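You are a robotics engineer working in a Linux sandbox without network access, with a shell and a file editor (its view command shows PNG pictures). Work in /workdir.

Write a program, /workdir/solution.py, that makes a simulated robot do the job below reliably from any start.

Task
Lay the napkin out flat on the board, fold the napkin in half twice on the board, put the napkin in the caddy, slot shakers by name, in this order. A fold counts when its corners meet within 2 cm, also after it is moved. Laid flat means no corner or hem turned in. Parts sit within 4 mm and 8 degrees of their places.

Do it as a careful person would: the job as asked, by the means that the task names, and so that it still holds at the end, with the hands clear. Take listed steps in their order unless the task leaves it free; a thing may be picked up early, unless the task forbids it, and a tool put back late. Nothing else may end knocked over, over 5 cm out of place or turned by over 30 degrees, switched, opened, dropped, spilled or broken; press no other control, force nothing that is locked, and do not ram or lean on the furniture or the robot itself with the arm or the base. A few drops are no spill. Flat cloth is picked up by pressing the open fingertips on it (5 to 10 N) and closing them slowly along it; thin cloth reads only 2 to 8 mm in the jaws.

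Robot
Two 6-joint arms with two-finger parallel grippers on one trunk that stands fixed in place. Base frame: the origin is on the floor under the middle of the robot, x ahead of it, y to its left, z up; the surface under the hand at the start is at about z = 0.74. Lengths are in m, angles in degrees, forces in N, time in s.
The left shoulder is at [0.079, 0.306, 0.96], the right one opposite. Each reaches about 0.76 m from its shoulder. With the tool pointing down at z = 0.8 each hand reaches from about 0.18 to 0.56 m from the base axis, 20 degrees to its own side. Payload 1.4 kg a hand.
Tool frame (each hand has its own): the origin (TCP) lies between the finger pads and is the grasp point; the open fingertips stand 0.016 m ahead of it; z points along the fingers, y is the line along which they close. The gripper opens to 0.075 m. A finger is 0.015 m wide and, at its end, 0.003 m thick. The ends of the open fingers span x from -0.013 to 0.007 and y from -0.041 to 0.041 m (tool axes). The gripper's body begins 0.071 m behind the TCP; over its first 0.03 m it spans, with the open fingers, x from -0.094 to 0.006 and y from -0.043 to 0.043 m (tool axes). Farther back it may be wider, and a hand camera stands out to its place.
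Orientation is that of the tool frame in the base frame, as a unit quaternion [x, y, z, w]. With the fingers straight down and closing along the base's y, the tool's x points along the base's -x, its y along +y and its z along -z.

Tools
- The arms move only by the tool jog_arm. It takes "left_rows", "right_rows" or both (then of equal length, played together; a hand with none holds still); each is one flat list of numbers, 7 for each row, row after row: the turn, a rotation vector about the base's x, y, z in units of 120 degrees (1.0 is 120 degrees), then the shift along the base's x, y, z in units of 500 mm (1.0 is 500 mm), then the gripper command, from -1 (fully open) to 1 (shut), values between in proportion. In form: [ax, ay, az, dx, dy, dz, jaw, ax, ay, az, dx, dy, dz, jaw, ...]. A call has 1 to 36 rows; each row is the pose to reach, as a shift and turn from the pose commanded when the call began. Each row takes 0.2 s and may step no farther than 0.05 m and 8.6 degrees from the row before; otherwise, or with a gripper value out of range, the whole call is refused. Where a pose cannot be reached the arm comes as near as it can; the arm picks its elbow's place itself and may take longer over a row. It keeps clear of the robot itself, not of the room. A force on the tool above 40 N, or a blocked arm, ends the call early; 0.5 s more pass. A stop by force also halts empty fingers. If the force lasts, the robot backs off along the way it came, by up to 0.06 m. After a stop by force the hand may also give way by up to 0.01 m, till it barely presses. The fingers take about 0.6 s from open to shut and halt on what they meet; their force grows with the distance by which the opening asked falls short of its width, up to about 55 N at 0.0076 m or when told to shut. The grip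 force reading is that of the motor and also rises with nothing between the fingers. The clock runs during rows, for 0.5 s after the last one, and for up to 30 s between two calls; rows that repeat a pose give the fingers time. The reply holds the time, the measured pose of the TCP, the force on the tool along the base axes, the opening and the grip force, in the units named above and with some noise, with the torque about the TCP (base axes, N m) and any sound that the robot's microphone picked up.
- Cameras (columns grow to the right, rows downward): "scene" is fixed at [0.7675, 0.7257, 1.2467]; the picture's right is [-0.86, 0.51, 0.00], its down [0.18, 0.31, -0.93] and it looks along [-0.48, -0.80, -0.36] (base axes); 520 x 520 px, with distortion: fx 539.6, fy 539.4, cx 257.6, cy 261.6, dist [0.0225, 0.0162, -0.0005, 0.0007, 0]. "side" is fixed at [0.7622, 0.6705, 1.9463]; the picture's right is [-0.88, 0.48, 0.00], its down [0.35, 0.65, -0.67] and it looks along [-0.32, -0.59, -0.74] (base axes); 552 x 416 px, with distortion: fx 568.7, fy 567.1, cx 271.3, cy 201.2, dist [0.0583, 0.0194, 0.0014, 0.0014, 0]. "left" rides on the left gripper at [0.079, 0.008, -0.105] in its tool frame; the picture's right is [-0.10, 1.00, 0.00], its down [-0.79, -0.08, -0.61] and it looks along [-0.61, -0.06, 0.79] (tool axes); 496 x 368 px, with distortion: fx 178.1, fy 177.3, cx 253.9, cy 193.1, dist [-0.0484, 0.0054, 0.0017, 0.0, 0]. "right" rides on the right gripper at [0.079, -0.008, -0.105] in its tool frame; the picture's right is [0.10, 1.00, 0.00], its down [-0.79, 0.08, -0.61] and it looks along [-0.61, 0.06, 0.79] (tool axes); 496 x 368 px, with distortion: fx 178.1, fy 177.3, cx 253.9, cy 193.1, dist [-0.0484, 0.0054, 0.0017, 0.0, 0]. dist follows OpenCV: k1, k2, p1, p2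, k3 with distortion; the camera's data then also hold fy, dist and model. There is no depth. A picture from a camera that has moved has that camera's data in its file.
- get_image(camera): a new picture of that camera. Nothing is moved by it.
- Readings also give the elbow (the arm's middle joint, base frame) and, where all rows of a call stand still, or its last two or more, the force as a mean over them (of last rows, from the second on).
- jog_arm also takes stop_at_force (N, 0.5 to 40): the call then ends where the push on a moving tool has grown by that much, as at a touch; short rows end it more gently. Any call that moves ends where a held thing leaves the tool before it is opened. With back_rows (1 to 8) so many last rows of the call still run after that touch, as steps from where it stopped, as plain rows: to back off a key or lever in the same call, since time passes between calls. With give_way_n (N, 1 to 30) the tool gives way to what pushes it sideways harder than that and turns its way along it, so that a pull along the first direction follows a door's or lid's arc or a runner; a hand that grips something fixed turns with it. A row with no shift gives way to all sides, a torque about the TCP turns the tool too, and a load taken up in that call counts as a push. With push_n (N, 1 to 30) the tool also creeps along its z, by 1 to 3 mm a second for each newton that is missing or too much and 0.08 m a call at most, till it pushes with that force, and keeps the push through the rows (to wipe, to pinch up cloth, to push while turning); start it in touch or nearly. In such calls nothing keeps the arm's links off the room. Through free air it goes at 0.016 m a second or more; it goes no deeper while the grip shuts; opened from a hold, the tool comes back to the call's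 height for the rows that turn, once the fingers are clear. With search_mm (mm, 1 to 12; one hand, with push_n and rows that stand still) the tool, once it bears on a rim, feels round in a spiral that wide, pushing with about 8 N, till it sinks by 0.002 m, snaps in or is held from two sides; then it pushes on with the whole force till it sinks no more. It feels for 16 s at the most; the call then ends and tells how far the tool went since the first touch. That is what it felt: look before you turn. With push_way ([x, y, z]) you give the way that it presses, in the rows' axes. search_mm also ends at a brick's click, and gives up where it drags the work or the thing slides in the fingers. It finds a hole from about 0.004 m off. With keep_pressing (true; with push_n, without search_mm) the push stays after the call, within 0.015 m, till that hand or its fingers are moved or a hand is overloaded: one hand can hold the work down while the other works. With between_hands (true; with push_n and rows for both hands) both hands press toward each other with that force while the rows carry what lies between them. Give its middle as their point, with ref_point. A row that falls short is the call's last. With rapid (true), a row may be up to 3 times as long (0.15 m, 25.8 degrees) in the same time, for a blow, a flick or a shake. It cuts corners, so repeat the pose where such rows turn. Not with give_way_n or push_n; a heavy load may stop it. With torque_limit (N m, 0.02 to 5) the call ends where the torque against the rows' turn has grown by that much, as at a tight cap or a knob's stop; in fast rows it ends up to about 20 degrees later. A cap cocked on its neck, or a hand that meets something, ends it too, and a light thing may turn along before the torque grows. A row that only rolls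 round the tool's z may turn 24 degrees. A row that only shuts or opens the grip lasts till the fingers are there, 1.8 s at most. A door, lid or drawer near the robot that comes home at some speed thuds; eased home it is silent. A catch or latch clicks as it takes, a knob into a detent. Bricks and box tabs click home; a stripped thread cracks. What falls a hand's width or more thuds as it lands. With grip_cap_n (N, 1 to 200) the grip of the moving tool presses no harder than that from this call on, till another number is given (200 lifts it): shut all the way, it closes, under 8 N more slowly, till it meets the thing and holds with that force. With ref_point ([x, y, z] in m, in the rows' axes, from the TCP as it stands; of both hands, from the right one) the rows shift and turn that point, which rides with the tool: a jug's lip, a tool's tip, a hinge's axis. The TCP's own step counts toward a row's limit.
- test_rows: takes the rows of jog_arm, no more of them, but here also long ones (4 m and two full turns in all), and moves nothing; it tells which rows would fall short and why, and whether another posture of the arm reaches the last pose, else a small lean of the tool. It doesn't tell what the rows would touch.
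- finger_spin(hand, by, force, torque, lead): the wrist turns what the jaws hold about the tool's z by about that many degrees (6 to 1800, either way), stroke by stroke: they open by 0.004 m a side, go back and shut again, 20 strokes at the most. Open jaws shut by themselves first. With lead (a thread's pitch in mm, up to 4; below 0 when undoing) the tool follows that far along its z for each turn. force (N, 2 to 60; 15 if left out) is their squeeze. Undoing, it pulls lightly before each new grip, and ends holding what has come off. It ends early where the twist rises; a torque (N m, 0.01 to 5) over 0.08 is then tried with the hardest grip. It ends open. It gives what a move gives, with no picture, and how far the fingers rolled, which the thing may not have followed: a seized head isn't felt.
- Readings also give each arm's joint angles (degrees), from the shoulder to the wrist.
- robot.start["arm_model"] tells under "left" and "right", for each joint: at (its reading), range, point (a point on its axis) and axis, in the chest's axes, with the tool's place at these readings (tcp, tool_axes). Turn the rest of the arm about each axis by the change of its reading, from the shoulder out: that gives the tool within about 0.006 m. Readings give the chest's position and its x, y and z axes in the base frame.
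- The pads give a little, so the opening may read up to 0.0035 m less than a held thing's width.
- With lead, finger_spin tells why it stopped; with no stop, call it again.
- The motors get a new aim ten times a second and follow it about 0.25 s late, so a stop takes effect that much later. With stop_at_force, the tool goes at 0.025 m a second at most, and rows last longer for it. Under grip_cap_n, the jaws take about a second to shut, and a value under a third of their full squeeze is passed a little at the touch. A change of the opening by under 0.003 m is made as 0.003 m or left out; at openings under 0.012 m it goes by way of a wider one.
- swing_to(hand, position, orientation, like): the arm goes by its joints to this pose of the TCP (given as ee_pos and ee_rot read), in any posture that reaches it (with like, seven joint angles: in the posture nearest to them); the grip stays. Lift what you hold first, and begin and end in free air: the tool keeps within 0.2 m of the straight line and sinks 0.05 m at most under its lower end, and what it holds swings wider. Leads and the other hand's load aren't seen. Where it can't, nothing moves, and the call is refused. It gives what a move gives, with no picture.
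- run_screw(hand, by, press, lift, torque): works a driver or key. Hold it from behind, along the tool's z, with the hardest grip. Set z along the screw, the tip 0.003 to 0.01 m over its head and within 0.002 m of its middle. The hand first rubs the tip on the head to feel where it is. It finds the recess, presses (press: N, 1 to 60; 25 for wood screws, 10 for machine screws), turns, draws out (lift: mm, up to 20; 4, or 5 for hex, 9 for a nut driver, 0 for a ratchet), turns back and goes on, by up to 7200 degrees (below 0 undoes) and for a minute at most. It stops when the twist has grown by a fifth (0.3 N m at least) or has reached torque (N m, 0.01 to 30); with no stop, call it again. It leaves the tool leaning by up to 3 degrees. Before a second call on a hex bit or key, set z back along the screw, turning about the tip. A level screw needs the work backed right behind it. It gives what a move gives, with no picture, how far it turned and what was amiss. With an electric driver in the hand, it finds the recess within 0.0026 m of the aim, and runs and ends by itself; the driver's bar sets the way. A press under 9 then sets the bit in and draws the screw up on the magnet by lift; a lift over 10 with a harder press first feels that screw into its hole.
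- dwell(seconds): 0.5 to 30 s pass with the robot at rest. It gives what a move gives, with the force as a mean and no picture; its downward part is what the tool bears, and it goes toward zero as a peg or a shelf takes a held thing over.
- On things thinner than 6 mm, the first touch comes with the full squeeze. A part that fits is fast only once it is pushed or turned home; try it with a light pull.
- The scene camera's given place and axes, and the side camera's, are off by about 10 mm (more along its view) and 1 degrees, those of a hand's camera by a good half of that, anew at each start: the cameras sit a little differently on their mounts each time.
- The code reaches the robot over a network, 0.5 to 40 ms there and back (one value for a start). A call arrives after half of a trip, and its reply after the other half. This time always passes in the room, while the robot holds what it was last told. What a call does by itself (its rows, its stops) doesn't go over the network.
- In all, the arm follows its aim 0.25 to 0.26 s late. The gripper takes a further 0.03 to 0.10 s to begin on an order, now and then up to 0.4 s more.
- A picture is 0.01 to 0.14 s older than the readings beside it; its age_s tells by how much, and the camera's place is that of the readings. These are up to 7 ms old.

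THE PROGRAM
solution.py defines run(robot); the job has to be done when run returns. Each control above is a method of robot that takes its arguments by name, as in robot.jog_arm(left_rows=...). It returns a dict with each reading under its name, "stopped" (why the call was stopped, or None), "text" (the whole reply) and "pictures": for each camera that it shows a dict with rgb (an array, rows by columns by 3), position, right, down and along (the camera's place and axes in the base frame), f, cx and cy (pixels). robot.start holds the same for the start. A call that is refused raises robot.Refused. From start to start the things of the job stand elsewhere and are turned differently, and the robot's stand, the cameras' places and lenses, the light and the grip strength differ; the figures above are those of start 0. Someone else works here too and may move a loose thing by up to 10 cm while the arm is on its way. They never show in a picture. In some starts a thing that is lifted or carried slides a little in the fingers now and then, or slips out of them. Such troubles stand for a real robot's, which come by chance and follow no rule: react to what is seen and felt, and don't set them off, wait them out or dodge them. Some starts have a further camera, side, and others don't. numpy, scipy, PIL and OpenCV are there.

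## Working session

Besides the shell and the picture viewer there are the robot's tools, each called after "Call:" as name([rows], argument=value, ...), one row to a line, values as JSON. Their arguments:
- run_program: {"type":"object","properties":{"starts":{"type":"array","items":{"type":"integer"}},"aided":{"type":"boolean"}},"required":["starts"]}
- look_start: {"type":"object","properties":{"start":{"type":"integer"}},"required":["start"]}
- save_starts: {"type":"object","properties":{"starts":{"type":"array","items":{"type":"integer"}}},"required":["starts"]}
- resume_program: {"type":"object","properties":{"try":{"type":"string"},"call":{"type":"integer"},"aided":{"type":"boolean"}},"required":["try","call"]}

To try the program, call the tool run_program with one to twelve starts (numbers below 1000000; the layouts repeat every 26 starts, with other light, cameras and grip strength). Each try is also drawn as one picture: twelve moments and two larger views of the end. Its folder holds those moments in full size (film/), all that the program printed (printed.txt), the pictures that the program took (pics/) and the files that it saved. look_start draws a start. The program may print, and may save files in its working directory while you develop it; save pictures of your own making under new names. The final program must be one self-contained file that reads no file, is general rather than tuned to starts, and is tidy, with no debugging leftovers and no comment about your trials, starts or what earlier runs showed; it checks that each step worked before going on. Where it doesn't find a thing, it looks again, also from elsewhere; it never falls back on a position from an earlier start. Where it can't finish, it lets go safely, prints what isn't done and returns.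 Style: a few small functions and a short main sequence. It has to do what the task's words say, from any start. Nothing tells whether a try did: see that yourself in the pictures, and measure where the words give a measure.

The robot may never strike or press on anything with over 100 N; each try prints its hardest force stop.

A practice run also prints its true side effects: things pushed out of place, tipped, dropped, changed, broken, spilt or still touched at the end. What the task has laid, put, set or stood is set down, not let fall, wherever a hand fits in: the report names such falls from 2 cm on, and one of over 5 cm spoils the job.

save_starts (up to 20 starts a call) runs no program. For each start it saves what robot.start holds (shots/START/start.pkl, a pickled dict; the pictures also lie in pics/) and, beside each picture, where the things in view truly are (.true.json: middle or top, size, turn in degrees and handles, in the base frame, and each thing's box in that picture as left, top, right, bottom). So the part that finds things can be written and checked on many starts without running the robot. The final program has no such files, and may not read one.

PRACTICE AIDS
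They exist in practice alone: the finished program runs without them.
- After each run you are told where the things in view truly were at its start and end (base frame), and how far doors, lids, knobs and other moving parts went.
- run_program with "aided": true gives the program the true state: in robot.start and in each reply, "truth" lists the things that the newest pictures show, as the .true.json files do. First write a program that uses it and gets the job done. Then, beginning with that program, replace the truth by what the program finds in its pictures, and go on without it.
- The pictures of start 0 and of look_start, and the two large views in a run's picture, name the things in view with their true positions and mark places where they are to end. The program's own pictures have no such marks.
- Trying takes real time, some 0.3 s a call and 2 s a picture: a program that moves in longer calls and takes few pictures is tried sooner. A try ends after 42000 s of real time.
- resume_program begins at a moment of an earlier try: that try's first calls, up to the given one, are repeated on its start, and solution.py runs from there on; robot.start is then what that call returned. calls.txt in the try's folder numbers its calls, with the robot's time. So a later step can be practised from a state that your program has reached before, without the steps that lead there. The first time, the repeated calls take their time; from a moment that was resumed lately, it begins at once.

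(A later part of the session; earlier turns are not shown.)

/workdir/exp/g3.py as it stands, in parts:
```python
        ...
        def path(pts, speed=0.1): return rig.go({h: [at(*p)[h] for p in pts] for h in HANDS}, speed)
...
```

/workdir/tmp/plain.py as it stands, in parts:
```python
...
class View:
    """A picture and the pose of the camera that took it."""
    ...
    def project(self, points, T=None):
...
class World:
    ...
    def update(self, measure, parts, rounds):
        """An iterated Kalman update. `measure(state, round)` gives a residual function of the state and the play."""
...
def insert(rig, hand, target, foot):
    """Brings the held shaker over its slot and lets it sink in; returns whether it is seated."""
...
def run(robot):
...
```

```bash
cd /workdir; cat exp/base.py exp/wrap.py; cat tmp/ed.py
```

```text
X, Y = np.eye(3)[:2]
START = int(os.getcwd().split("start")[-1].split("_")[0]) if "start" in os.getcwd() else 0
def state(rig, tag, cams=()):
    for c in cams or ("scene",):
        im = SPY[0].get_image(camera=c)["pictures"][c]["rgb"]
        if cams: cv2.imwrite("s%03d_%s_%s.png" % (SPY[0].n, tag, c), im[..., ::-1])
    C = truth("napkin", "own_corners"); B = truth("board", "top")
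    d = lambda i, j: int(round(1000 * np.linalg.norm(C[i] - C[j])))
    log("@" + tag, ((C - B) * 1000).round().astype(int).tolist(), "sides", [d(0, 1), d(1, 2), d(2, 3), d(3, 0)], "diag", [d(0, 2), d(1, 3)],
        "open", truth("napkin", "lies_open"), "top", int(1000 * (truth("napkin", "top_z") - BOARD_Z)))
    return C
def resumed(robot, run, k):
    import glob
    return restore(robot, sorted(glob.glob("/workdir/runs/%s_start%d/cp*.pkl" % (run, START)))[k], START)[0]
def variant():
    L = open("/workdir/tmp/queue.txt").read().split("\n"); open("/workdir/tmp/queue.txt", "w").write("\n".join(L[1:]))
    log("variant", L[0]); return eval("dict(" + L[0] + ")")
def spread(C):
    return int(1000 * max(np.linalg.norm(a - b) for a in C for b in C))

def truth_now(rig):
    SPY[0].get_image(camera="scene"); return truth("napkin", "own_corners")
def pairs(rig, tag):
    """corners relative to the board, in the order far-left, near-left, near-right, far-right of the flat napkin"""
    C = truth_now(rig)[[1, 2, 3, 0]]; D = ((C - board_top(rig)[:3, 3]) * 1000).round().astype(int)
    log("#" + tag, D.tolist(), "L", (D[0] - D[1]).tolist(), "R", (D[3] - D[2]).tolist(), "spread", spread(C)); return C
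AID = [True]
def note(rig, tag, views, napkin=None, point=None):
    C = None
    line = ""
    if SPY[0].truth:
        C = truth("napkin", "own_corners"); B = board_top(rig)[:3, 3]
        err = [int(1000 * np.linalg.norm((C - p)[:, :2], axis=1).min()) for p in napkin.corners] if napkin else None
        line = "z%s open %.2f err %s" % (((C - B)[:, 2] * 1000).round().astype(int), truth("napkin", "lies_open"), np.array(err))
    if napkin: log("@" + tag[:6], line, "A%.2f" % napkin.area, (napkin.sides() * 1000).astype(int), "a%s" % napkin.angles().astype(int))
    pickle.dump(dict(views=[dict(v.__dict__, rgb=v.rgb.astype(np.float16), free=v.free.astype(np.uint8)) for v in views], state=rig.world.state, C=C, open=truth("napkin", "lies_open") if C is not None else 0), open("k%03d_%s.pkl" % (SPY[0].n, tag), "wb"))
    z = BOARD_Z if point is None else point[2]
    g = Grid(board_top(rig)[:3, 3] if point is None else point, (0.44, 0.44) if point is None else (0.3, 0.3), 0.001); P = [g.picture(v, z + 0.002) for v in views]
    w = [s * (1e-6 + np.exp(-np.linalg.norm(g.xy - v.place[:2] - [0.05, 0], axis=-1) / 0.01 + 20)) for (c, s), v in zip(P, views)]
    im = np.clip(sum(c * k[..., None] for (c, s), k in zip(P, w)) / (sum(w)[..., None] + 1e-12), 0, 255).astype(np.uint8)[..., ::-1].copy()
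    for c in [] if C is None else C: cv2.circle(im, tuple(int(k) for k in g.cell(c)[::-1]), 4, (0, 255, 0), 1)
    for c in napkin.corners if napkin else []: cv2.circle(im, tuple(int(k) for k in g.cell(c)[::-1]), 2, (255, 255, 0), -1)
    cv2.imwrite("s%03d_%s.png" % (SPY[0].n, tag), im[::-1, ::-1]); checkpoint(rig)
TAG = ["start"]
_nob = napkin_on_board
def napkin_on_board(rig, views):
    n = _nob(rig, views); RIG[:] = [rig]; note(rig, TAG[0], views, n); return n
_pick_up = pick_up
ROCK = []
def rocked(rig, axes): ROCK.append([round(float(a @ rig.reading[h + "_torque"]) * 100) for h, a in axes.items()] + [round(rig.reading[h + "_contact_force"][2]) for h in axes])
def pick_up(rig, pinches, *a, **k):
    ROCK[:] = []; ok = _pick_up(rig, pinches, *a, **k); log("rock", np.array(ROCK).T.tolist())
    log("pick", ok, [(h[0], "t%d" % round(np.degrees(np.arccos(-p.pose(rig, h)[2, 2]))), ((rig.tip(h) - p.middle - p.drift * p.bite)[:2] * 1000).round().astype(int).tolist(), rig.gap(h)) for h, p in pinches.items()])
    return ok
def tagged(name):
    f = globals()[name]
    def g(*a, **k):
        TAG[0] = name[:11]; return f(*a, **k)
    globals()[name] = g
for name in ("draw_corners_out", "unroll_corner", "first_fold", "push_away", "second_fold"): tagged(name)

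def peeked(rig, hand, seen, spot, outward, both):
    snap2("peek", hand); C = truth("napkin", "own_corners"); near = np.argsort(np.linalg.norm((C - spot)[:, :2], axis=1))[:2]
    really = (C[near, 2] - BOARD_Z).min() > 0.025
    log("peek", both, really, seen and round(1000 * (seen.farthest(outward) - spot) @ outward), mm(C[near] - rig.tip(hand)), rig.gap(hand)); return both
def closed_truly(rig):
    return round(heading_of(truth("napkin") - truth("napkin", "own_corners").mean(0)))
def mm(v): return (np.asarray(v) * 1000).round().astype(int).tolist()
def snap2(tag, cam="scene"):
    im = SPY[0].get_image(camera=cam)["pictures"][cam]
    if cam != "scene":
        return cv2.imwrite("s%03d_%s.png" % (SPY[0].n, tag), cv2.resize(im["rgb"][10:330, 94:414], (440, 440))[..., ::-1])
    v = View(im); u = v.project(truth("napkin", "own_corners").mean(0) + 0.02 * UP).astype(int)
    a = np.pad(im["rgb"], ((120, 120), (120, 120), (0, 0)))[u[1]:u[1] + 240, u[0]:u[0] + 240]
    if a.size: cv2.imwrite("s%03d_%s.png" % (SPY[0].n, tag), cv2.resize(a, (440, 440))[..., ::-1])
def probe(tag):
    rig = RIG[0]; snap2("p" + tag); C = truth("napkin", "own_corners"); B = board_top(rig)[:3, 3]
    log("#" + tag, ((C - B) * 1000).round().astype(int).tolist(), "tips", [((rig.tip(h) - B) * 1000).round().astype(int).tolist() for h in HANDS], [rig.gap(h) for h in HANDS]); return C
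def result(rig, tag):
    C = truth_now(rig); D = ((C - board_top(rig)[:3, 3]) * 1000).round().astype(int)
    order = min(([0, 1, 2, 3], [0, 3, 1, 2], [0, 2, 1, 3]), key=lambda o: np.linalg.norm(D[o[0]] - D[o[1]]) + np.linalg.norm(D[o[2]] - D[o[3]]))
    log("=" + tag, D.tolist(), "pairs", [(D[order[k]] - D[order[k + 1]]).tolist() for k in (0, 2)], "spread", spread(C), "open", truth("napkin", "lies_open"), "top", int(1000 * (truth("napkin", "top_z") - BOARD_Z)))

def shaker_truth(rig):
    SPY[0].get_image(camera="scene"); return {t["name"].split()[0]: t for t in SPY[0].truth if t["name"].endswith("shaker")}
def in_caddy(p):
    c = [t for t in SPY[0].truth + SPY[0].start.get("truth", []) if t["name"] == "caddy"][0]; o = np.array(c["top"]) + [0.036, 0, -0.006] if "top" in c else np.array(c["centre"]) - [0, 0, 0.015]
    return np.array(p) - o
def held_truth():
    S = [t for t in SPY[0].truth if t["name"].endswith("shaker")]
    t = max(S, key=lambda t: t["centre"][2]) if HELD[0] is None else ([t for t in S if t["name"].startswith(HELD[0])] or [None])[0]
    return t and (t["name"][:3], (in_caddy(t["centre"]) * 1000).round().astype(int).tolist(), t["tilt"])
HELD = [None]
def aligned(rig, hand, miss):
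    if SPY[0].truth: log("  miss", (miss * 1000).round(1), "true", held_truth(), "gap", rig.gap(hand))
def pressed(rig, hand, h):
    snap2("pressed", hand)
    if SPY[0].truth: log("  pressed %.1f" % (h * 1000), "true", held_truth(), "F", rig.reading[hand + "_contact_force"])
def taken(rig, hand, tilt, name):
    HELD[0] = name; log("taken", hand, tilt, name, hand and rig.gap(hand), hand and hand in rig.loads and (rig.loads[hand][8:].mean(0) * 1000).round(1)); checkpoint(rig)
_look = Rig.look
def look(self, hand, rough=False):
    v = _look(self, hand, rough)
    if any(n > 25 and f < 0.3 * n for f, n in v.edge_counts.values()): log("few edges", {k: (int(a), int(b)) for k, (a, b) in v.edge_counts.items()})
    if TAG[0] == "shakers":
        pickle.dump(dict(view=dict(v.__dict__, rgb=v.rgb.astype(np.float16), free=v.free.astype(np.uint8)), state=self.world.state, hand=hand, truth=SPY[0].truth, load=self.loads.get(hand)), open("v%03d.pkl" % SPY[0].n, "wb"))
    return v
Rig.look = look
_cbp = cap_by_parallax
def cap_by_parallax(views, near):
    r = _cbp(views, near); log("  cap", None if r is None else ((r - near) * 1000).round(1), None if r is None else round(r[2], 3)); return r
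def stage(rig, name, f, *a):
    try: return f(rig, *a)
    except Unfinished as e: log("UNFINISHED", name, e)
def saved_napkin(rig, run, call):
    import glob
    views = []
    for d in pickle.load(open(glob.glob("/workdir/runs/%s_start%d/k%03d_*.pkl" % (run, START, call))[0], "rb"))["views"]:
        v = View.__new__(View); v.__dict__.update(d, rgb=d["rgb"].astype(np.float32), free=d["free"].astype(np.float32)); views.append(v)
    return _nob(rig, views)
def at_call(robot, run, call):
    rig = restore(robot, "/workdir/runs/%s_start%d/cp%03d.pkl" % (run, START, call), START)[0]; log("clock", time.strftime("%H:%M:%S")); return rig
def relook(rig, hand):
    try: napkin_on_board(rig, [rig.look(hand)])
    except Exception as e: log("relook", e)
def sub(f,a,b):
    f='/workdir/'+(f if '/' in f else 'parts/'+f); s=open(f).read(); assert s.count(a)==1,(f,a,s.count(a)); open(f,'w').write(s.replace(a,b))
def cut(f,a,b,new):
    f='/workdir/'+(f if '/' in f else 'parts/'+f); s=open(f).read(); i=s.index(a); j=s.index(b,i) if b else len(s); open(f,'w').write(s[:i]+new+s[j:])
```

```bash
cd /workdir; ls runs/124_start3328 | head -30; wc runs/124_start3328/printed.txt; tail -c 6000 runs/124_start3328/printed.txt; echo; ls runs/124_start3328 | grep -v -E '^(v|s|k|cp)[0-9]'
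```

```text
calls.pkl
calls.txt
cp017.pkl
cp031.pkl
cp044.pkl
cp055.pkl
cp067.pkl
cp081.pkl
cp094.pkl
cp107.pkl
cp126.pkl
cp129.pkl
cp137.pkl
cp146.pkl
cp160.pkl
cp164.pkl
cp185.pkl
cp189.pkl
cp196.pkl
cp211.pkl
cp225.pkl
cp271.pkl
cp298.pkl
cp318.pkl
cp371.pkl
cp386.pkl
cp407.pkl
cp427.pkl
cp449.pkl
cp499.pkl
0 0 0 runs/124_start3328/printed.txt

calls.pkl
calls.txt
film
film.png
log.txt
pics
printed.txt
solution.py
```

```bash
cd /workdir; for s in 3328 3334; do echo == $s; awk '/in caddy/{f=1} f' runs/124_start$s/log.txt | cut -c1-200 | grep -v -E "miss|few edges" | head -120; done
```

```text
== 3328
[251 322s] in caddy [[21, 105, 1], [7, 94, 13], [14, 122, 5], [9, 96, 2]]
[251 322s] clock 00:54:03 31
[259 331s] found [([317, 96, 826], np.float64(1.0)), ([400, 166, 826], np.float64(1.0)), ([368, 27, 826], np.float64(1.0)), ([468, 141, 826], np.float64(1.0)), ([563, 100, 826], np.float64(1.0))]
[264 337s]   cap [-3.5  4.   0. ] 0.826
[271 344s] taken right 18 chili 0.0348 [ -4.1  -0.  -11.4]
[271 344s] checkpoint
[282 358s]   pressed 3.5 true ('chi', [137, 48, 44], 2) F [7.2, -2.8, 3.1]
[291 368s]   cap [-4.5  1.5  0. ] 0.826
[298 375s] taken left 9 fennel 0.0348 [ -2.  -0. -13.]
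[298 375s] checkpoint
[311 394s]   cap [-4.5 -1.   0. ] 0.838
[318 402s] taken right 33 fennel 0.0347 [ -7.2  -0.  -10.4]
[318 402s] checkpoint
[335 419s]   pressed 22.3 true ('fen', [136, -99, 66], 4) F [-1.5, -0.7, 4.3]
[345 428s]   pressed 23.8 true ('fen', [139, -99, 67], 4) F [-0.6, -0.7, 3.9]
[355 437s]   pressed 2.3 true ('fen', [135, -96, 45], 3) F [3.5, -3.6, 2.2]
[364 448s]   cap [-2.5  1.5  0. ] 0.826
[371 455s] taken right 27 garlic 0.0347 [ -7.   -0.  -10.7]
[371 455s] checkpoint
[372 458s] STOPPED stopped in row 4 (right hand): the held thing left the tool; the commanded pose is now the measured one
[374 460s] astray [370, 33, 762]
[379 465s]   cap [-2.5 -1.   0. ] 0.826
[386 473s] taken left 12 basil 0.0348 [ -1.2  -0.  -12.3]
[386 473s] checkpoint
[400 490s]   cap [-5. -5.  0.] 0.838
[407 498s] taken right 21 basil 0.035 [ -4.2  -0.  -11.7]
[407 498s] checkpoint
[418 511s]   pressed 0.9 true ('bas', [137, 0, 44], 0) F [-0.2, 0.4, 2.5]
[427 522s]   cap None None
[427 522s] taken right 42 None 0.058 False
[427 522s] checkpoint
[427 522s] astray [572, 106, 762]
[432 530s]   lying garlic 0.62 ([408, -12, 768], -80)
[432 530s] found [([415, -50, 768], np.float64(0.0)), ([562, 97, 826], np.float64(1.0))]
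[434 536s]   lying garlic 0.62 ([404, 7, 763], -72)
[434 536s] lay left 0 -90 6
[440 551s] STOPPED stopped in row 4 (left hand): the held thing left the tool; the commanded pose is now the measured one
[443 555s] astray [402, 10, 762]
[449 561s]   cap None None
[449 561s] taken right 42 None 0.0576 False
[449 561s] checkpoint
[449 561s] astray [573, 104, 762]
[455 569s]   lying garlic 0.70 ([406, -1, 768], 120)
[455 569s] found [([387, 31, 768], np.float64(0.0)), ([561, 97, 826], np.float64(1.0))]
[457 576s]   lying garlic 0.80 ([411, -3, 763], -60)
[457 576s] lay right 0 -90 0
[473 602s]   lying garlic 0.79 ([372, -105, 780], -90)
[473 602s] upright right
[492 634s]   cap [9.5 2.5 0. ] 0.838
[499 641s] taken right 27 garlic 0.035 [ -7.5  -0.  -10.6]
[499 641s] checkpoint
[509 654s]   pressed 20.9 true ('gar', [135, -49, 64], 3) F [0.9, -1.0, 3.4]
[524 666s]   pressed 23.7 true ('gar', [139, -51, 67], 4) F [2.4, -1.4, 4.6]
[534 675s]   pressed 1.3 true ('gar', [134, -47, 45], 4) F [0.2, -0.5, 1.0]
[543 686s]   cap None None
[543 686s] taken right 42 None 0.058 False
[543 686s] checkpoint
[543 686s] astray [572, 105, 762]
[548 693s] found [([561, 98, 826], np.float64(1.0))]
[553 700s]   cap None None
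[553 700s] taken right 42 None 0.058 False
[553 700s] checkpoint
[553 700s] astray [571, 106, 762]
[559 708s] found [([561, 98, 826], np.float64(1.0))]
[564 715s]   cap None None
[564 715s] taken right 42 None 0.058 False
[564 715s] checkpoint
[564 715s] astray [570, 105, 762]
[570 723s] found [([560, 99, 826], np.float64(1.0))]
[575 730s]   cap None None
[575 730s] taken right 42 None 0.058 False
[575 730s] checkpoint
[575 730s] astray [568, 110, 762]
[580 737s] found [([560, 99, 826], np.float64(1.0))]
[585 744s]   cap None None
[585 744s] taken right 42 None 0.058 False
[585 744s] checkpoint
[585 744s] astray [567, 108, 762]
[585 744s] UNFINISHED shakers not in their slots: cheese
[588 751s] clock 01:10:14 75
[589 751s] =end [[-36, -248, -15], [-51, -258, -3], [-42, -231, -11], [-49, -257, -14]] pairs [[6, -17, -4], [-2, -1, 11]] spread 30 open 0.28 top 16
== 3334
[283 362s] in caddy [[-36, 92, 1], [15, 81, 8], [-66, -105, 11], [-27, 81, 10]]
[283 362s] clock 00:57:42 34
[291 371s]   lying basil 0.60 ([636, 241, 768], 20)
[291 371s] found [([390, 261, 826], np.float64(1.0)), ([390, 163, 826], np.float64(1.0)), ([450, 229, 826], np.float64(1.0)), ([546, 211, 826], np.float64(1.0)), ([672, 254, 768], np.float64(0.0))]
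[296 377s]   cap None None
[296 377s] taken left 0 None 0.0578 False
[296 377s] checkpoint
[296 377s] astray [390, 258, 762]
[302 382s]   cap [ -2.6  -2.1 -10. ] 0.816
[306 387s] taken left 0 garlic 0.0314 [ -1.1  -0.  -15.5]
[306 387s] checkpoint
[320 404s]   cap [13.5 11.5  0. ] 0.838
[327 411s] taken right 30 garlic 0.034 [ -6.1  -0.  -11.4]
[327 411s] checkpoint
[341 426s]   cap [-1.   0.5  0. ] 0.838
[348 434s] taken right 33 garlic 0.0342 [-5.7 -0.  -9.8]
[348 434s] checkpoint
[366 452s]   pressed 9.9 true ('gar', [134, -49, 56], 2) F [0.5, -0.1, -1.0]
[368 454s]   pressed -2.9 true ('gar', [134, -49, 44], 2) F [-0.5, 0.4, 2.6]
[377 463s]   cap None None
[377 463s] taken left 0 None 0.0583 False
[377 463s] checkpoint
[377 463s] astray [449, 226, 762]
[383 468s]   cap None None
[383 468s] taken left 9 None 0.0583 False
[383 468s] checkpoint
[383 468s] astray [547, 209, 762]
[386 471s]   lying basil 0.64 ([654, 258, 763], -6)
[386 471s] lay left 0 -75 30
[396 487s] astray [652, 260, 762]
[400 492s] found [([388, 273, 826], np.float64(1.0)), ([451, 239, 826], np.float64(1.0)), ([544, 214, 826], np.float64(1.0)), ([641, 260, 826], np.float64(1.0))]
[405 496s]   cap None None
[405 496s] taken left 0 None 0.0583 False
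[405 496s] checkpoint
[405 496s] astray [387, 271, 762]
[411 500s]   cap None None
[411 500s] taken left 0 None 0.0583 False
[411 500s] checkpoint
[411 500s] astray [451, 236, 762]
[417 504s]   cap None None
[417 504s] taken left 9 None 0.0583 False
[417 504s] checkpoint
[417 504s] astray [545, 214, 762]
[423 509s]   cap [ 12.1   6.1 -10. ] 0.816
[431 519s] taken left 30 None 0.0582 False
[431 519s] checkpoint
[431 519s] astray [659, 267, 762]
[436 525s] found [([386, 275, 826], np.float64(1.0)), ([450, 240, 826], np.float64(1.0)), ([542, 213, 826], np.float64(1.0)), ([635, 269, 826], np.float64(1.0))]
[441 529s]   cap None None
[441 529s] taken left 0 None 0.0583 False
[441 529s] checkpoint
[441 529s] astray [386, 272, 762]
[447 533s]   cap None None
[447 533s] taken left 0 None 0.0583 False
[447 533s] checkpoint
[447 533s] astray [449, 237, 762]
[453 538s]   cap None None
[453 538s] taken left 9 None 0.0583 False
[453 538s] checkpoint
[453 538s] astray [544, 211, 762]
[459 542s]   cap [ 11.    4.7 -10. ] 0.816
[469 553s] taken left 30 None 0.0576 False
[469 553s] checkpoint
[469 553s] astray [651, 277, 762]
[473 557s] found [([384, 276, 826], np.float64(1.0)), ([449, 241, 826], np.float64(1.0)), ([540, 214, 826], np.float64(1.0)), ([634, 270, 826], np.float64(1.0))]
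[478 562s]   cap [  0.2   2.3 -10. ] 0.816
[485 569s] taken left 0 chili 0.0346 [-4.3 -0.  -6.4]
[485 569s] checkpoint
[499 588s]   cap [17.5 11.5  0. ] 0.838
[506 596s] taken right 24 chili 0.0346 [ -6.6  -0.  -11.8]
[506 596s] checkpoint
[524 614s]   pressed 10.5 true ('chi', [135, 49, 45], 4) F [5.4, -1.5, 2.0]
[526 616s]   pressed 8.8 true ('chi', [137, 48, 44], 1) F [2.1, 0.0, 5.0]
[535 626s]   cap None None
[535 626s] taken left 0 None 0.0582 False
[535 626s] checkpoint
[535 626s] astray [449, 240, 762]
[541 630s]   cap None None
[541 630s] taken left 9 None 0.0582 False
[541 630s] checkpoint
[541 630s] astray [541, 214, 762]
[547 635s]   cap [ 12.    2.6 -10. ] 0.816
[557 646s] taken left 27 None 0.0575 False
[557 646s] checkpoint
[557 646s] astray [650, 272, 762]
[562 652s] found [([450, 239, 826], np.float64(1.0)), ([539, 212, 826], np.float64(1.0)), ([633, 267, 826], np.float64(1.0))]
[567 656s]   cap None None
[567 656s] taken left 0 None 0.0584 False
[567 656s] checkpoint
[567 656s] astray [449, 237, 762]
[573 660s]   cap None None
[573 660s] taken left 9 None 0.0584 False
[573 660s] checkpoint
[573 660s] astray [541, 211, 762]
[579 665s]   cap [ 12.8   4.  -10. ] 0.816
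[589 677s] taken left 27 None 0.0584 False
[589 677s] checkpoint
[589 677s] astray [653, 272, 762]
[594 683s] found [([450, 239, 826], np.float64(1.0)), ([539, 212, 826], np.float64(1.0)), ([632, 275, 826], np.float64(1.0))]
[599 688s]   cap None None
[599 688s] taken left 0 None 0.0584 False
[599 688s] checkpoint
[599 688s] astray [450, 237, 762]
[605 692s]   cap None None
[605 692s] taken left 9 None 0.0584 False
[605 692s] checkpoint
[605 692s] astray [541, 209, 762]
[611 696s]   cap [ 12.    3.8 -10. ] 0.816
[621 708s] taken left 27 None 0.0583 False
[621 708s] checkpoint
[621 708s] astray [649, 280, 762]
[626 714s] found [([449, 240, 826], np.float64(1.0)), ([539, 213, 826], np.float64(1.0)), ([633, 285, 826], np.float64(1.0))]
[631 719s]   cap None None
[631 719s] taken left 0 None 0.0582 False
[631 719s] checkpoint
[631 719s] astray [444, 239, 762]
[637 723s]   cap None None
[637 723s] taken left 9 None 0.0582 False
[637 723s] checkpoint
[637 723s] astray [541, 211, 762]
```

```bash
cd /workdir; ls runs/124_start3334/v*.pkl | tr '\n' ' '; cat tmp/load.py; cat > tmp/capv.py <<'E'
import sys,pickle,glob,numpy as np,cv2
sys.path.insert(0,'/workdir')
import importlib.util
import subprocess
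subprocess.run("cd /workdir; python3 tmp/strip.py tmp/plain.py",shell=True)
spec=importlib.util.spec_from_file_location("P","/workdir/tmp/plain.py"); P=importlib.util.module_from_spec(spec); spec.loader.exec_module(P)
def load(f):
    d=pickle.load(open(f,'rb')); v=P.View.__new__(P.View); v.__dict__.update(d['view'],rgb=d['view']['rgb'].astype(np.float32),free=d['view']['free'].astype(np.float32)); d['v']=v; return d
if __name__=="__main__":
    ims=[]
    for a in sys.argv[1:]:
        r,s,c=a.split(':'); d=load('/workdir/runs/%s_start%s/v%03d.pkl'%(r,s,int(c))); v=d['v']
        im=np.clip(v.rgb,0,255).astype(np.uint8)[...,::-1].copy()
        im[v.free<0.5]=(im[v.free<0.5]*0.6+[60,0,0]).astype(np.uint8)
        for t in d['truth']:
            if t['name'].endswith('shaker'):
                p=np.array(t['centre'])+[0,0,0.038]; u=v.project(p).astype(int); cv2.circle(im,tuple(int(k) for k in u),2,(0,255,0),-1); print(a,t['name'],t['centre'],t['tilt'])
        ims.append(im)
    while len(ims)%3: ims.append(ims[0]*0)
    cv2.imwrite('/workdir/tmp/m.png',np.vstack([np.hstack(ims[i:i+3]) for i in range(0,len(ims),3)]))
E
```

```text
runs/124_start3334/v285.pkl runs/124_start3334/v287.pkl runs/124_start3334/v289.pkl runs/124_start3334/v291.pkl runs/124_start3334/v294.pkl runs/124_start3334/v296.pkl runs/124_start3334/v300.pkl runs/124_start3334/v302.pkl runs/124_start3334/v318.pkl runs/124_start3334/v320.pkl runs/124_start3334/v339.pkl runs/124_start3334/v341.pkl runs/124_start3334/v353.pkl runs/124_start3334/v355.pkl runs/124_start3334/v357.pkl runs/124_start3334/v359.pkl runs/124_start3334/v361.pkl runs/124_start3334/v363.pkl runs/124_start3334/v375.pkl runs/124_start3334/v377.pkl runs/124_start3334/v381.pkl runs/124_start3334/v383.pkl runs/124_start3334/v386.pkl runs/124_start3334/v398.pkl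 runs/124_start3334/v400.pkl runs/124_start3334/v403.pkl runs/124_start3334/v405.pkl runs/124_start3334/v409.pkl runs/124_start3334/v411.pkl runs/124_start3334/v415.pkl runs/124_start3334/v417.pkl runs/124_start3334/v421.pkl runs/124_start3334/v423.pkl runs/124_start3334/v434.pkl runs/124_start3334/v436.pkl runs/124_start3334/v439.pkl runs/124_start3334/v441.pkl runs/124_start3334/v445.pkl runs/124_start3334/v447.pkl runs/124_start3334/v451.pkl runs/124_start3334/v453.pkl runs/124_start3334/v457.pkl runs/124_start3334/v459.pkl runs/124_start3334/v471.pkl runs/124_start3334/v473.pkl runs/124_start3334/v476.pkl runs/124_start3334/v478.pkl runs/124_start3334/v497.pkl runs/124_start3334/v499.pkl runs/124_start3334/v511.pkl runs/124_start3334/v513.pkl runs/124_start3334/v515.pkl runs/124_start3334/v517.pkl runs/124_start3334/v519.pkl runs/124_start3334/v521.pkl runs/124_start3334/v533.pkl runs/124_start3334/v535.pkl runs/124_start3334/v539.pkl runs/124_start3334/v541.pkl runs/124_start3334/v545.pkl runs/124_start3334/v547.pkl runs/124_start3334/v560.pkl runs/124_start3334/v562.pkl runs/124_start3334/v565.pkl runs/124_start3334/v567.pkl runs/124_start3334/v571.pkl runs/124_start3334/v573.pkl runs/124_start3334/v577.pkl runs/124_start3334/v579.pkl runs/124_start3334/v592.pkl runs/124_start3334/v594.pkl runs/124_start3334/v597.pkl runs/124_start3334/v599.pkl runs/124_start3334/v603.pkl runs/124_start3334/v605.pkl runs/124_start3334/v609.pkl runs/124_start3334/v611.pkl runs/124_start3334/v624.pkl runs/124_start3334/v626.pkl runs/124_start3334/v629.pkl runs/124_start3334/v631.pkl runs/124_start3334/v635.pkl runs/124_start3334/v637.pkl runs/124_start3334/v641.pkl runs/124_start3334/v643.pkl import json,numpy as np,cv2,pickle,glob,os
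np.set_printoptions(suppress=True,linewidth=200,precision=3)
exec(''.join(open(f).read() for f in sorted(glob.glob('/workdir/parts/*.py'))),globals())
def start_of(s): return pickle.load(open(f'/workdir/shots/{s}/start.pkl','rb'))
def things(s):
    T={}
    for f in glob.glob(f'/workdir/shots/{s%26}/pics/*.true.json'):
        for t in json.load(open(f))['things']: T.setdefault(t['name'],{}).update(t)
    return T
def hand_pictures(run):
    "yields (hand, picture, reading) for each hand picture of a run"
    calls=pickle.load(open(run+'/calls.pkl','rb')); files={h:sorted(f for f in glob.glob(f'{run}/pics/*_{h}.json') if not os.path.basename(f).startswith('000')) for h in HANDS}
    gets={h:[] for h in HANDS}; last=None
    for n,kw,r in calls:
        if n=='get_image':
            if kw['camera'] in HANDS: gets[kw['camera']].append((last,r))
        elif 'left_ee_pos' in r: last=r
    out=[]
    for h in HANDS:
        for (rd,r),f in zip(gets[h],files[h][len(files[h])-len(gets[h]):]):
            p=json.load(open(f)); p['rgb']=cv2.imread(f[:-4]+'png')[...,::-1]; p['file']=f; p['truth']=r.get('truth'); out.append((f,h,p,rd))
    return [o[1:] for o in sorted(out,key=lambda o:o[0])]
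def read_pose(rd,h): return pose(rd[h+"_ee_pos"],Rotation.from_quat(rd[h+"_ee_rot"]).as_matrix())
```

```bash
cd /workdir; ls runs/124_start3328/v*.pkl | sed 's/.*v//' | tr '\n' ' '; python3 tmp/capv.py 124:3334:294 124:3334:296 124:3334:291 124:3334:375 124:3334:377 124:3334:383 124:3328:425 124:3328:427 124:3328:548 | awk 'NR<=5 || NR>38'
```

```text
253.pkl 255.pkl 257.pkl 259.pkl 262.pkl 264.pkl 276.pkl 278.pkl 280.pkl 289.pkl 291.pkl 309.pkl 311.pkl 322.pkl 324.pkl 326.pkl 328.pkl 330.pkl 332.pkl 337.pkl 339.pkl 341.pkl 343.pkl 347.pkl 349.pkl 351.pkl 353.pkl 362.pkl 364.pkl 377.pkl 379.pkl 398.pkl 400.pkl 412.pkl 414.pkl 416.pkl 425.pkl 427.pkl 430.pkl 432.pkl 434.pkl 447.pkl 449.pkl 453.pkl 455.pkl 457.pkl 473.pkl 490.pkl 492.pkl 503.pkl 505.pkl 507.pkl 511.pkl 513.pkl 515.pkl 517.pkl 519.pkl 521.pkl 526.pkl 528.pkl 530.pkl 532.pkl 541.pkl 543.pkl 546.pkl 548.pkl 551.pkl 553.pkl 557.pkl 559.pkl 562.pkl 564.pkl 568.pkl 570.pkl 573.pkl 575.pkl 578.pkl 580.pkl 583.pkl 585.pkl 124:3334:294 cheese shaker [0.52, 0.219, 0.788] 0
124:3334:294 chili shaker [0.365, 0.276, 0.788] 0
124:3334:294 basil shaker [0.622, 0.268, 0.778] 0
124:3334:294 garlic shaker [0.371, 0.168, 0.788] 0
124:3334:294 fennel shaker [0.433, 0.243, 0.788] 0
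124:3328:427 garlic shaker [0.389, -0.009, 0.775] 57
124:3328:427 fennel shaker [0.525, -0.668, 0.784] 0
124:3328:548 cheese shaker [0.553, 0.094, 0.778] 0
124:3328:548 chili shaker [0.525, -0.522, 0.784] 0
124:3328:548 basil shaker [0.526, -0.57, 0.784] 0
124:3328:548 garlic shaker [0.525, -0.619, 0.784] 0
124:3328:548 fennel shaker [0.525, -0.668, 0.784] 0undefined set()
unused ['on_plane']
```

View /workdir/tmp/m.png

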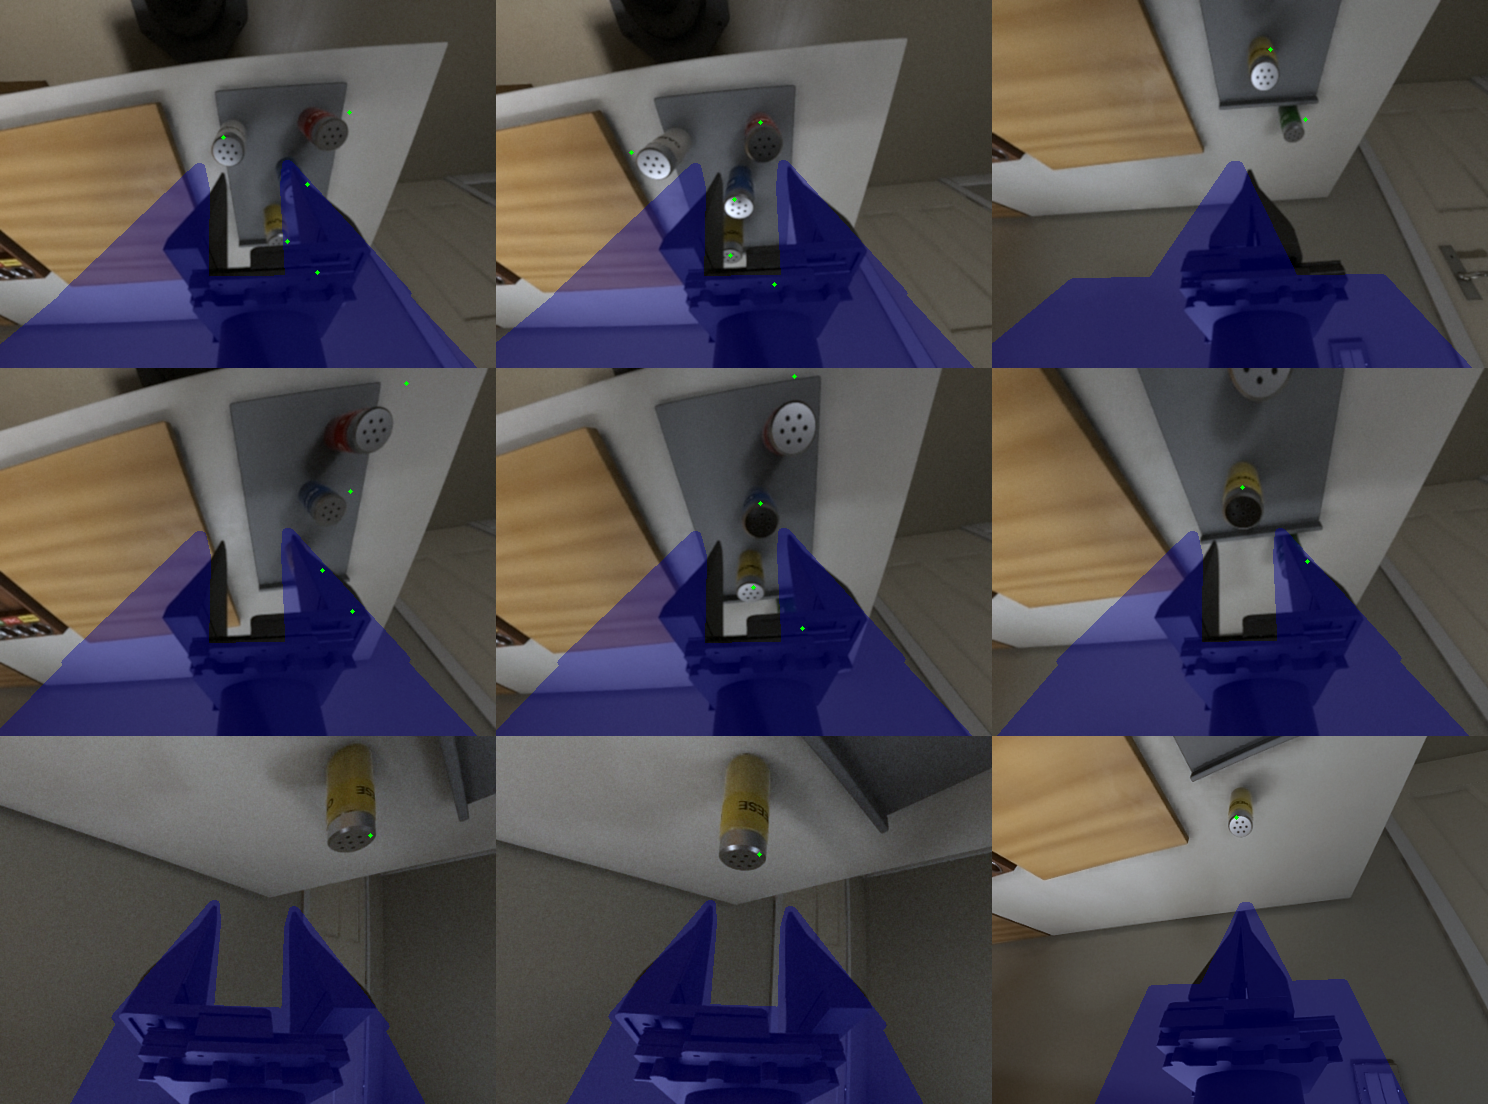

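```bash
cd /workdir; cat > tmp/calst.py <<'E'
import sys,pickle,glob,numpy as np
np.set_printoptions(suppress=True,linewidth=220,precision=1)
for r in sys.argv[1].split(','):
  for d in sorted(glob.glob('/workdir/runs/%s_start*'%r)):
    fs=sorted(glob.glob(d+'/k*.pkl'))
    if not fs: continue
    for f in (fs[0],fs[-1]):
        s=pickle.load(open(f,'rb'))['state']
        print(d[-13:],f.split('/')[-1][:4],'L',s[14:17]*1000,np.degrees(s[17:20]),'R',s[34:37]*1000,np.degrees(s[37:40]))
E
python3 tmp/calst.py 124; head -40 runs/124_start3334/log.txt | cut -c1-200
```

```text
124_start3328 k017 L [ -5.5   4.9 -19.4] [-0.3  1.3 -1.8] R [0.2 0.2 7.3] [-0.3 -0.1  0.4]
124_start3328 k225 L [ -5.5   5.7 -16.5] [ 0.1  1.5 -2. ] R [-0.3 -0.1  6.2] [-0.4  0.1  0.5]
124_start3329 k017 L [1.7 0.1 2.8] [0.4 0.1 0.2] R [ 1.8 -8.  12.5] [-0.  -0.3 -0.7]
124_start3329 k226 L [ 1.  -1.1  2.6] [0.5 0.2 0.3] R [ 1.6 -8.2 11.2] [-0.2 -0.3 -0.4]
124_start3331 k017 L [ 7.1  0.3 12.4] [-0.4 -0.   0.5] R [-3.2  1.2  2.3] [-0.1 -0.5 -0. ]
124_start3331 k222 L [ 7.   0.2 11.8] [-0.5 -0.   0.6] R [-3.6  0.6 -0.4] [-0.5 -0.4  0.1]
124_start3332 k017 L [ -1.6   4.6 -10.1] [-0.5  0.2  0.5] R [ 2.6  0.  -7.7] [ 0.3 -0.1 -0.1]
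124_start3332 k356 L [ -2.1   4.5 -10.8] [-0.6  0.3  0.5] R [ 2.2 -0.2 -9.2] [0.3 0.  0. ]
124_start3333 k017 L [-4.  -0.2 10.7] [0.5 0.  0. ] R [ 2.1  4.4 -0.2] [ 0.6 -0.7  0.1]
124_start3333 k295 L [-4.9 -0.9  9. ] [ 0.2  0.4 -0. ] R [ 1.3  4.7 -1.2] [ 0.7 -0.4  0.2]
124_start3334 k017 L [ 5.5  7.8 22.1] [ 2.   0.8 -3.1] R [-0.1  3.5 11.5] [0.2 0.1 0.3]
124_start3334 k262 L [ 4.2 10.2 19.5] [ 3.1  1.4 -3.1] R [-1.6  3.  10.9] [-0.1  0.6  0.5]
124_start3335 k017 L [0.2 0.8 0.2] [0.6 0.2 0.3] R [-4.3  1.   2. ] [-0.1 -0.2  0.2]
124_start3335 k217 L [-0.2  0.7 -0.5] [0.5 0.4 0.2] R [-5.3  0.5 -0.8] [-0.4  0.1  0.5]
124_start3337 k017 L [5.6 3.7 8. ] [-0.2  0.5  0.1] R [-0.7  0.2  9.7] [ 0.6 -0.1 -0.6]
124_start3337 k238 L [6.4 2.9 7.4] [-0.6  0.3 -0.1] R [-0.8  0.2  9.4] [ 0.6 -0.  -0.6]
124_start3340 k017 L [ 7.5  7.  21.3] [ 0.  -0.2 -0. ] R [-5.6 -1.6 -1.6] [-0.3 -0.2  0.2]
124_start3340 k239 L [ 5.6  6.2 20. ] [-0.4  0.7  0.2] R [-6.3 -2.2 -2.7] [-0.6  0.   0.4]
124_start3341 k017 L [-8.8  7.9 -4.3] [ 0.5  2.1 -4.1] R [-1.9  0.3  7.5] [ 0.8 -0.4 -0.5]
124_start3341 k176 L [-9.7  7.7 -7.5] [ 0.3  2.2 -3.8] R [-2.  -0.   6.5] [ 0.6 -0.4 -0.4]
124_start3342 k017 L [-2.9  2.3  9.5] [-0.4 -0.5 -0.1] R [-2.2 -1.   7.4] [0.5 0.1 0.1]
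124_start3342 k317 L [-2.5  1.5  8.6] [-0.8 -0.6 -0.2] R [-1.4 -1.3  6.9] [ 0.4 -0.2  0.1]
124_start3350 k017 L [-4.3  0.   5. ] [ 0.1 -0.3 -0.4] R [-6.  -4.2  7.6] [-0.1  0.6  0. ]
124_start3350 k241 L [-4.1 -0.3  3. ] [-0.  -0.5 -0.4] R [-5.9 -5.   6.3] [-0.5  0.5  0.2]
[0 0s] V
[0 0s] clock 00:21:19 1
[5 5s] few edges {'board': (46, 74), 'caddy': (14, 85)}
[13 19s] side -1
[17 26s] @start z[14  1  1  1] open 0.44 err [ 3 15 10 10] A0.43 [253 153 261 194] a[ 85 104  72  75]
[17 26s] checkpoint
[31 44s] @draw_c z[13  1  1  1] open 0.68 err [ 4 23  3  8] A0.68 [305 287 289 174] a[85 95 98 78]
[31 44s] checkpoint
[44 66s] @draw_c z[1 1 1 1] open 0.87 err [ 3 20  3  2] A0.85 [305 280 268 309] a[ 86 106  98  80]
[44 66s] checkpoint
[56 81s] @draw_c z[1 1 1 1] open 0.96 err [ 3 20  2  1] A0.93 [305 293 313 312] a[ 85 113  94  83]
[56 81s] checkpoint
[70 102s] @draw_c z[1 1 1 1] open 0.97 err [ 4 19  2  2] A0.94 [310 290 311 316] a[ 88 112  95  84]
[70 102s] checkpoint
[70 102s] unroll 1 0 [8, 27, 7, 2] [[414, -68, 762], [423, 49, 762], [416, -50, 762]]
[84 121s] @unroll z[  1   1   1 -21] open 0.83 err [ 3  3 21  3] A0.79 [308 194 286 315] a[ 90  97 139  84]
[84 121s] checkpoint
[98 139s] @draw_c z[  1   1 -21  -7] open 0.96 err [ 3 11 21  2] A0.89 [298 300 289 314] a[ 90 116  90  85]
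[98 139s] checkpoint
[112 160s] @draw_c z[1 1 1 1] open 0.99 err [4 2 3 2] A0.96 [312 310 308 315] a[94 96 95 85]
[112 160s] checkpoint
[115 164s] few edges {'board': (77, 80), 'caddy': (9, 48)}
[126 178s] rock [[14, 23, -13, -13, 2], [-21, -23, 16, 22, 3], [9, 11, 11, 10, 10], [10, 10, 9, 12, 10]]
[126 178s] pick True [('l', 't9', [-4, 3], 0.0018), ('r', 't0', [-2, 2], 0.0017)]
[130 188s] @first_ z[  1   1  52 113] open 0.53 err [76 32  2 77] A0.51 [169 323 195 322] a[ 60 117  83 117]
[130 188s] checkpoint
[130 188s] astray [21, 20, 0]
[130 188s] slack1 8
[133 191s] @first_ z[ 1  1 14 75] open 0.50 err [ 62  34   3 127] A0.41 [133 324 171 283] a[117 117  84  96]
[133 191s] checkpoint
[136 194s] #placed [[-137, -164, 1], [-74, 135, 1], [-44, 117, 1], [-128, -149, 28]] tips [[-73, 132, 18], [-125, -146, 12]] [0.0017, 0.0017]
[138 196s] #pinned [[-137, -164, 1], [-74, 135, 1], [-44, 117, 0], [-128, -149, 28]] tips [[-72, 131, 17], [-126, -146, 12]] [0.0017, 0.0017]
[140 199s] #smoothed [[-139, -165, 1], [-75, 135, 1], [-41, 112, 0], [-128, -149, 28]] tips [[-81, 141, 17], [-126, -146, 12]] [0.0389, 0.0017]
[141 199s] @first_ z[ 1  1  0 28] open 0.47 err [166   6   3 156] A0.06 [172  15 163  55] a[ 75  45  38 109]
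[141 199s] checkpoint
[141 199s] moved [-2, -163, 0]
[143 200s] #straight [[-140, -166, 1], [-75, 135, 1], [-41, 112, 1], [-129, -155, 28]] tips [[-81, 141, 17], [-127, -154, 12]] [0.039, 0.0017]
[150 211s] @strip z[1 1 1 9] open 0.50 err [105  13   3 151] A0.48 [139 313 153 324] a[ 87 113  88  90]
[150 211s] checkpoint
[151 211s] =strip [[-138, -164, 1], [-81, 138, 1], [-50, 121, 1], [-132, -153, 9]] pairs [[-6, -11, -8], [-31, 17, 0]] spread 307 open 0.5 top 19
```

```bash
cd /workdir; python3 - <<'E'
import pickle,glob,numpy as np
np.set_printoptions(suppress=True,linewidth=220,precision=1)
n=0
for d in sorted(glob.glob('/workdir/runs/1[0-2][0-9]_start*')):
    fs=sorted(glob.glob(d+'/k0[01]*.pkl'))
    if not fs: continue
    s=pickle.load(open(fs[0],'rb'))['state']; n+=1
    st=int(d.split('start')[-1])
    for h,o in (('L',0),('R',20)):
        if np.linalg.norm(np.degrees(s[17+o:20+o]))>1.4: print(d[-13:],'L%d'%(st%26),h,s[14+o:17+o]*1000,np.degrees(s[17+o:20+o]),np.degrees(s[o:o+6]))
print(n)
E
cat tmp/ev_sv.py
```

```text
103_start1822 L2 R [ 6.5 -4.8  8.7] [ 0.1 -0.6  1.5] [ 0.3  0.4 -0.1  0.5  2.4 -3.2]
105_start1937 L13 L [-1.   5.8 13.8] [ 0.7  2.  -3.5] [ 1.4 -0.1  0.2 -2.6  0.1 -3.5]
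105_start1978 L2 R [-3.5 -1.3 18. ] [ 1.3 -0.3  1.2] [ 0.4  0.3 -0.5 -0.2  2.6 -4. ]
107_start1989 L13 L [-16.1  -9.2  -2.6] [ -0.6   4.  -10.1] [ -0.6  -0.1  -0.4   0.6   0.9 -12.6]
107_start2041 L13 L [ 4.4  3.6 31.2] [ 1.2  3.2 -5.4] [ 1.4 -0.2  0.5 -3.   0.1 -5.2]
108_start2093 L13 L [-7.7  4.5  8.4] [-0.2  1.3 -2.6] [ 0.4  0.2 -0.4 -0.9  0.5 -2.3]
108_start2119 L13 L [ 3.9  1.9 18. ] [-0.5  1.4 -4.6] [ 0.1  0.2  0.1 -1.9 -1.  -7. ]
109_start2145 L13 L [-2.4  7.6 22.9] [ 0.8  1.1 -3. ] [ 1.2 -0.2  0.  -2.3 -0.1 -1.8]
109_start2171 L13 L [-3.   6.2 20.4] [ 1.1  1.5 -3.3] [ 1.3 -0.3  0.3 -2.1  0.1 -2.8]
110_start2223 L13 L [ -7.    8.9 -10.9] [-0.2  1.2 -2.5] [ 0.3  0.3 -0.3 -0.6  0.7 -2.8]
111_start2249 L13 L [ 6.4  5.2 24.6] [ 1.   2.7 -4.4] [ 1.3 -0.2  0.5 -2.8 -0.4 -4. ]
111_start2275 L13 L [ 2.4  4.3 16.8] [ 1.   2.4 -4.6] [ 1.3 -0.1  0.5 -2.5 -0.1 -3.5]
111_start2301 L13 L [ 3.2  7.3 26.7] [ 1.   1.7 -2.5] [ 1.5 -0.3  0.5 -2.8 -0.4 -2.3]
112_start2353 L13 L [ -0.5   9.3 -19.6] [-0.3  1.5 -2.9] [ 0.2  0.3 -0.1 -1.3  0.5 -3.3]
112_start2379 L13 L [-19.5   4.2 -40.5] [-1.   1.5 -3. ] [-0.1  0.4 -0.8  0.5  2.  -2.9]
115_start2405 L13 L [ 2.6  3.9 34.8] [ 0.6  2.5 -5.1] [ 1.4 -0.1  0.6 -3.   0.6 -5.2]
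115_start2431 L13 L [ 5.2  6.1 15.2] [ 0.6  2.1 -3.2] [ 1.1 -0.2  0.5 -2.7 -0.1 -2.8]
118_start3198 L0 L [-3.2  5.4 -5. ] [-0.   1.1 -1.1] [ 0.1  0.3 -0.7 -3.   0.9 -4.4]
119_start3159 L13 L [-0.5  4.6 31. ] [ 1.3  2.1 -4. ] [ 1.6 -0.1  0.7 -3.  -0.3 -3.4]
119_start3221 L23 L [ 3.3  1.3 35. ] [ 0.8  2.1 -3.2] [-0.3 -0.4  0.2  1.7 -0.5 -3.5]
120_start3224 L0 L [ 5.7  4.4 31.5] [ 0.7  1.3 -2.1] [ 0.4  0.1 -0.8 -3.8 -0.2 -6.3]
120_start3228 L4 L [ 3.4 -3.8 36.9] [ 0.6  0.3 -3.1] [ 0.3 -0.3  0.7  0.6  0.  -2.9]
120_start3230 L6 L [-5.2  1.6 -5.6] [-0.6  1.6 -2.6] [-0.4  0.5 -0.1  0.3 -1.8 -2.4]
121_start3250 L0 L [ 1.6  3.7 -6.7] [-0.5  1.7 -1.8] [-0.2  0.3 -0.7 -2.7  1.3 -5.3]
121_start3256 L6 L [-6.  -3.6 -0.7] [-0.3  1.1 -1.4] [ 0.   0.2  0.8 -0.1 -1.6 -1.1]
121_start3273 L23 L [ 1.   2.8 33.1] [ 1.2  1.6 -1.8] [ 0.3 -0.3  0.4  1.1 -0.1 -1.2]
122_start3276 L0 L [-0.8  0.6 -2.6] [ 0.7  0.9 -2.7] [ 0.9  0.3 -0.5 -4.3  0.6 -4.8]
122_start3279 L3 L [ 2.9 -3.6 26.6] [ 1.3  0.2 -0.8] [-0.7 -0.1 -0.5  1.3 -2.4  1.6]
122_start3289 L13 L [ 7.5  6.1 30.9] [ 1.2  2.  -3. ] [ 1.2 -0.3  0.4 -2.1 -0.1 -2.2]
123_start3302 L0 L [-7.7  2.4 -4. ] [-0.3  1.3 -2. ] [-0.   0.2 -0.6 -2.7  1.5 -5.1]
123_start3307 L5 R [-0.6  3.4 26.7] [ 1.3 -1.9  0.7] [ 0.2 -0.5 -0.4  4.4  0.2 -1.7]
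123_start3308 L6 L [ 5.8  4.  19. ] [ 0.6  0.8 -3.7] [ 0.4  0.  -0.4 -1.9 -1.6 -5.5]
123_start3315 L13 L [-1.3  8.7 26.4] [ 2.   2.4 -3.3] [ 2.2 -0.2  0.5 -3.6 -0.1 -2.8]
124_start3328 L0 L [ -5.5   4.9 -19.4] [-0.3  1.3 -1.8] [ 0.1  0.1 -0.6 -2.5  2.  -5.3]
124_start3334 L6 L [ 5.5  7.8 22.1] [ 2.   0.8 -3.1] [ 0.9 -0.3 -0.7 -2.5 -1.5 -6.2]
124_start3341 L13 L [-8.8  7.9 -4.3] [ 0.5  2.1 -4.1] [ 0.7  0.1  0.  -1.9  0.3 -4.2]
218
exec(open('/workdir/tmp/replay.py').read().split('\nif __name__')[0])
np.set_printoptions(precision=0)
class Stop(Exception): pass
def lk(*a,**k): raise Stop
Rig.look=lk; _pr=place_roughly
def place_roughly(rig,views):
    r=_pr(rig,views); out.append((rig.world.state[[40,41,43,44]]-T)*1000 if r else np.full(4,999.)); return r
E=[]
for d in sorted(sum((glob.glob('/workdir/runs/%s_*'%r) for r in sys.argv[1].split(',')),[])):
    if not os.path.exists(d+'/calls.pkl') or not glob.glob(d+'/cp*.pkl'): continue
    k=int(d.split('start')[-1]); th={}
    for f in glob.glob('/workdir/shots/%d/pics/*.true.json'%(k%26)):
        for t in json.load(open(f))['things']: th.setdefault(t['name'],t)
    c=np.array(th['caddy'].get('top',th['caddy'].get('centre'))); c[0]+=0.036*('top' in th['caddy']); b=th['board'].get('top',th['board'].get('centre')); T=np.r_[b[:2],c[:2]]
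    out=[]
    try: survey(replayed(d.split('/')[-1]))
    except Stop: pass
    except Exception as e: print(d,repr(e)[:80]); continue
    E.append((out[0],out[-1]))
    if np.abs(out[-1]).max()>35: print(d.split('/')[-1],k%26,*out)
E=np.array(E); print(len(E),'mean',E.mean(0),'max',np.abs(E).max(0))
```

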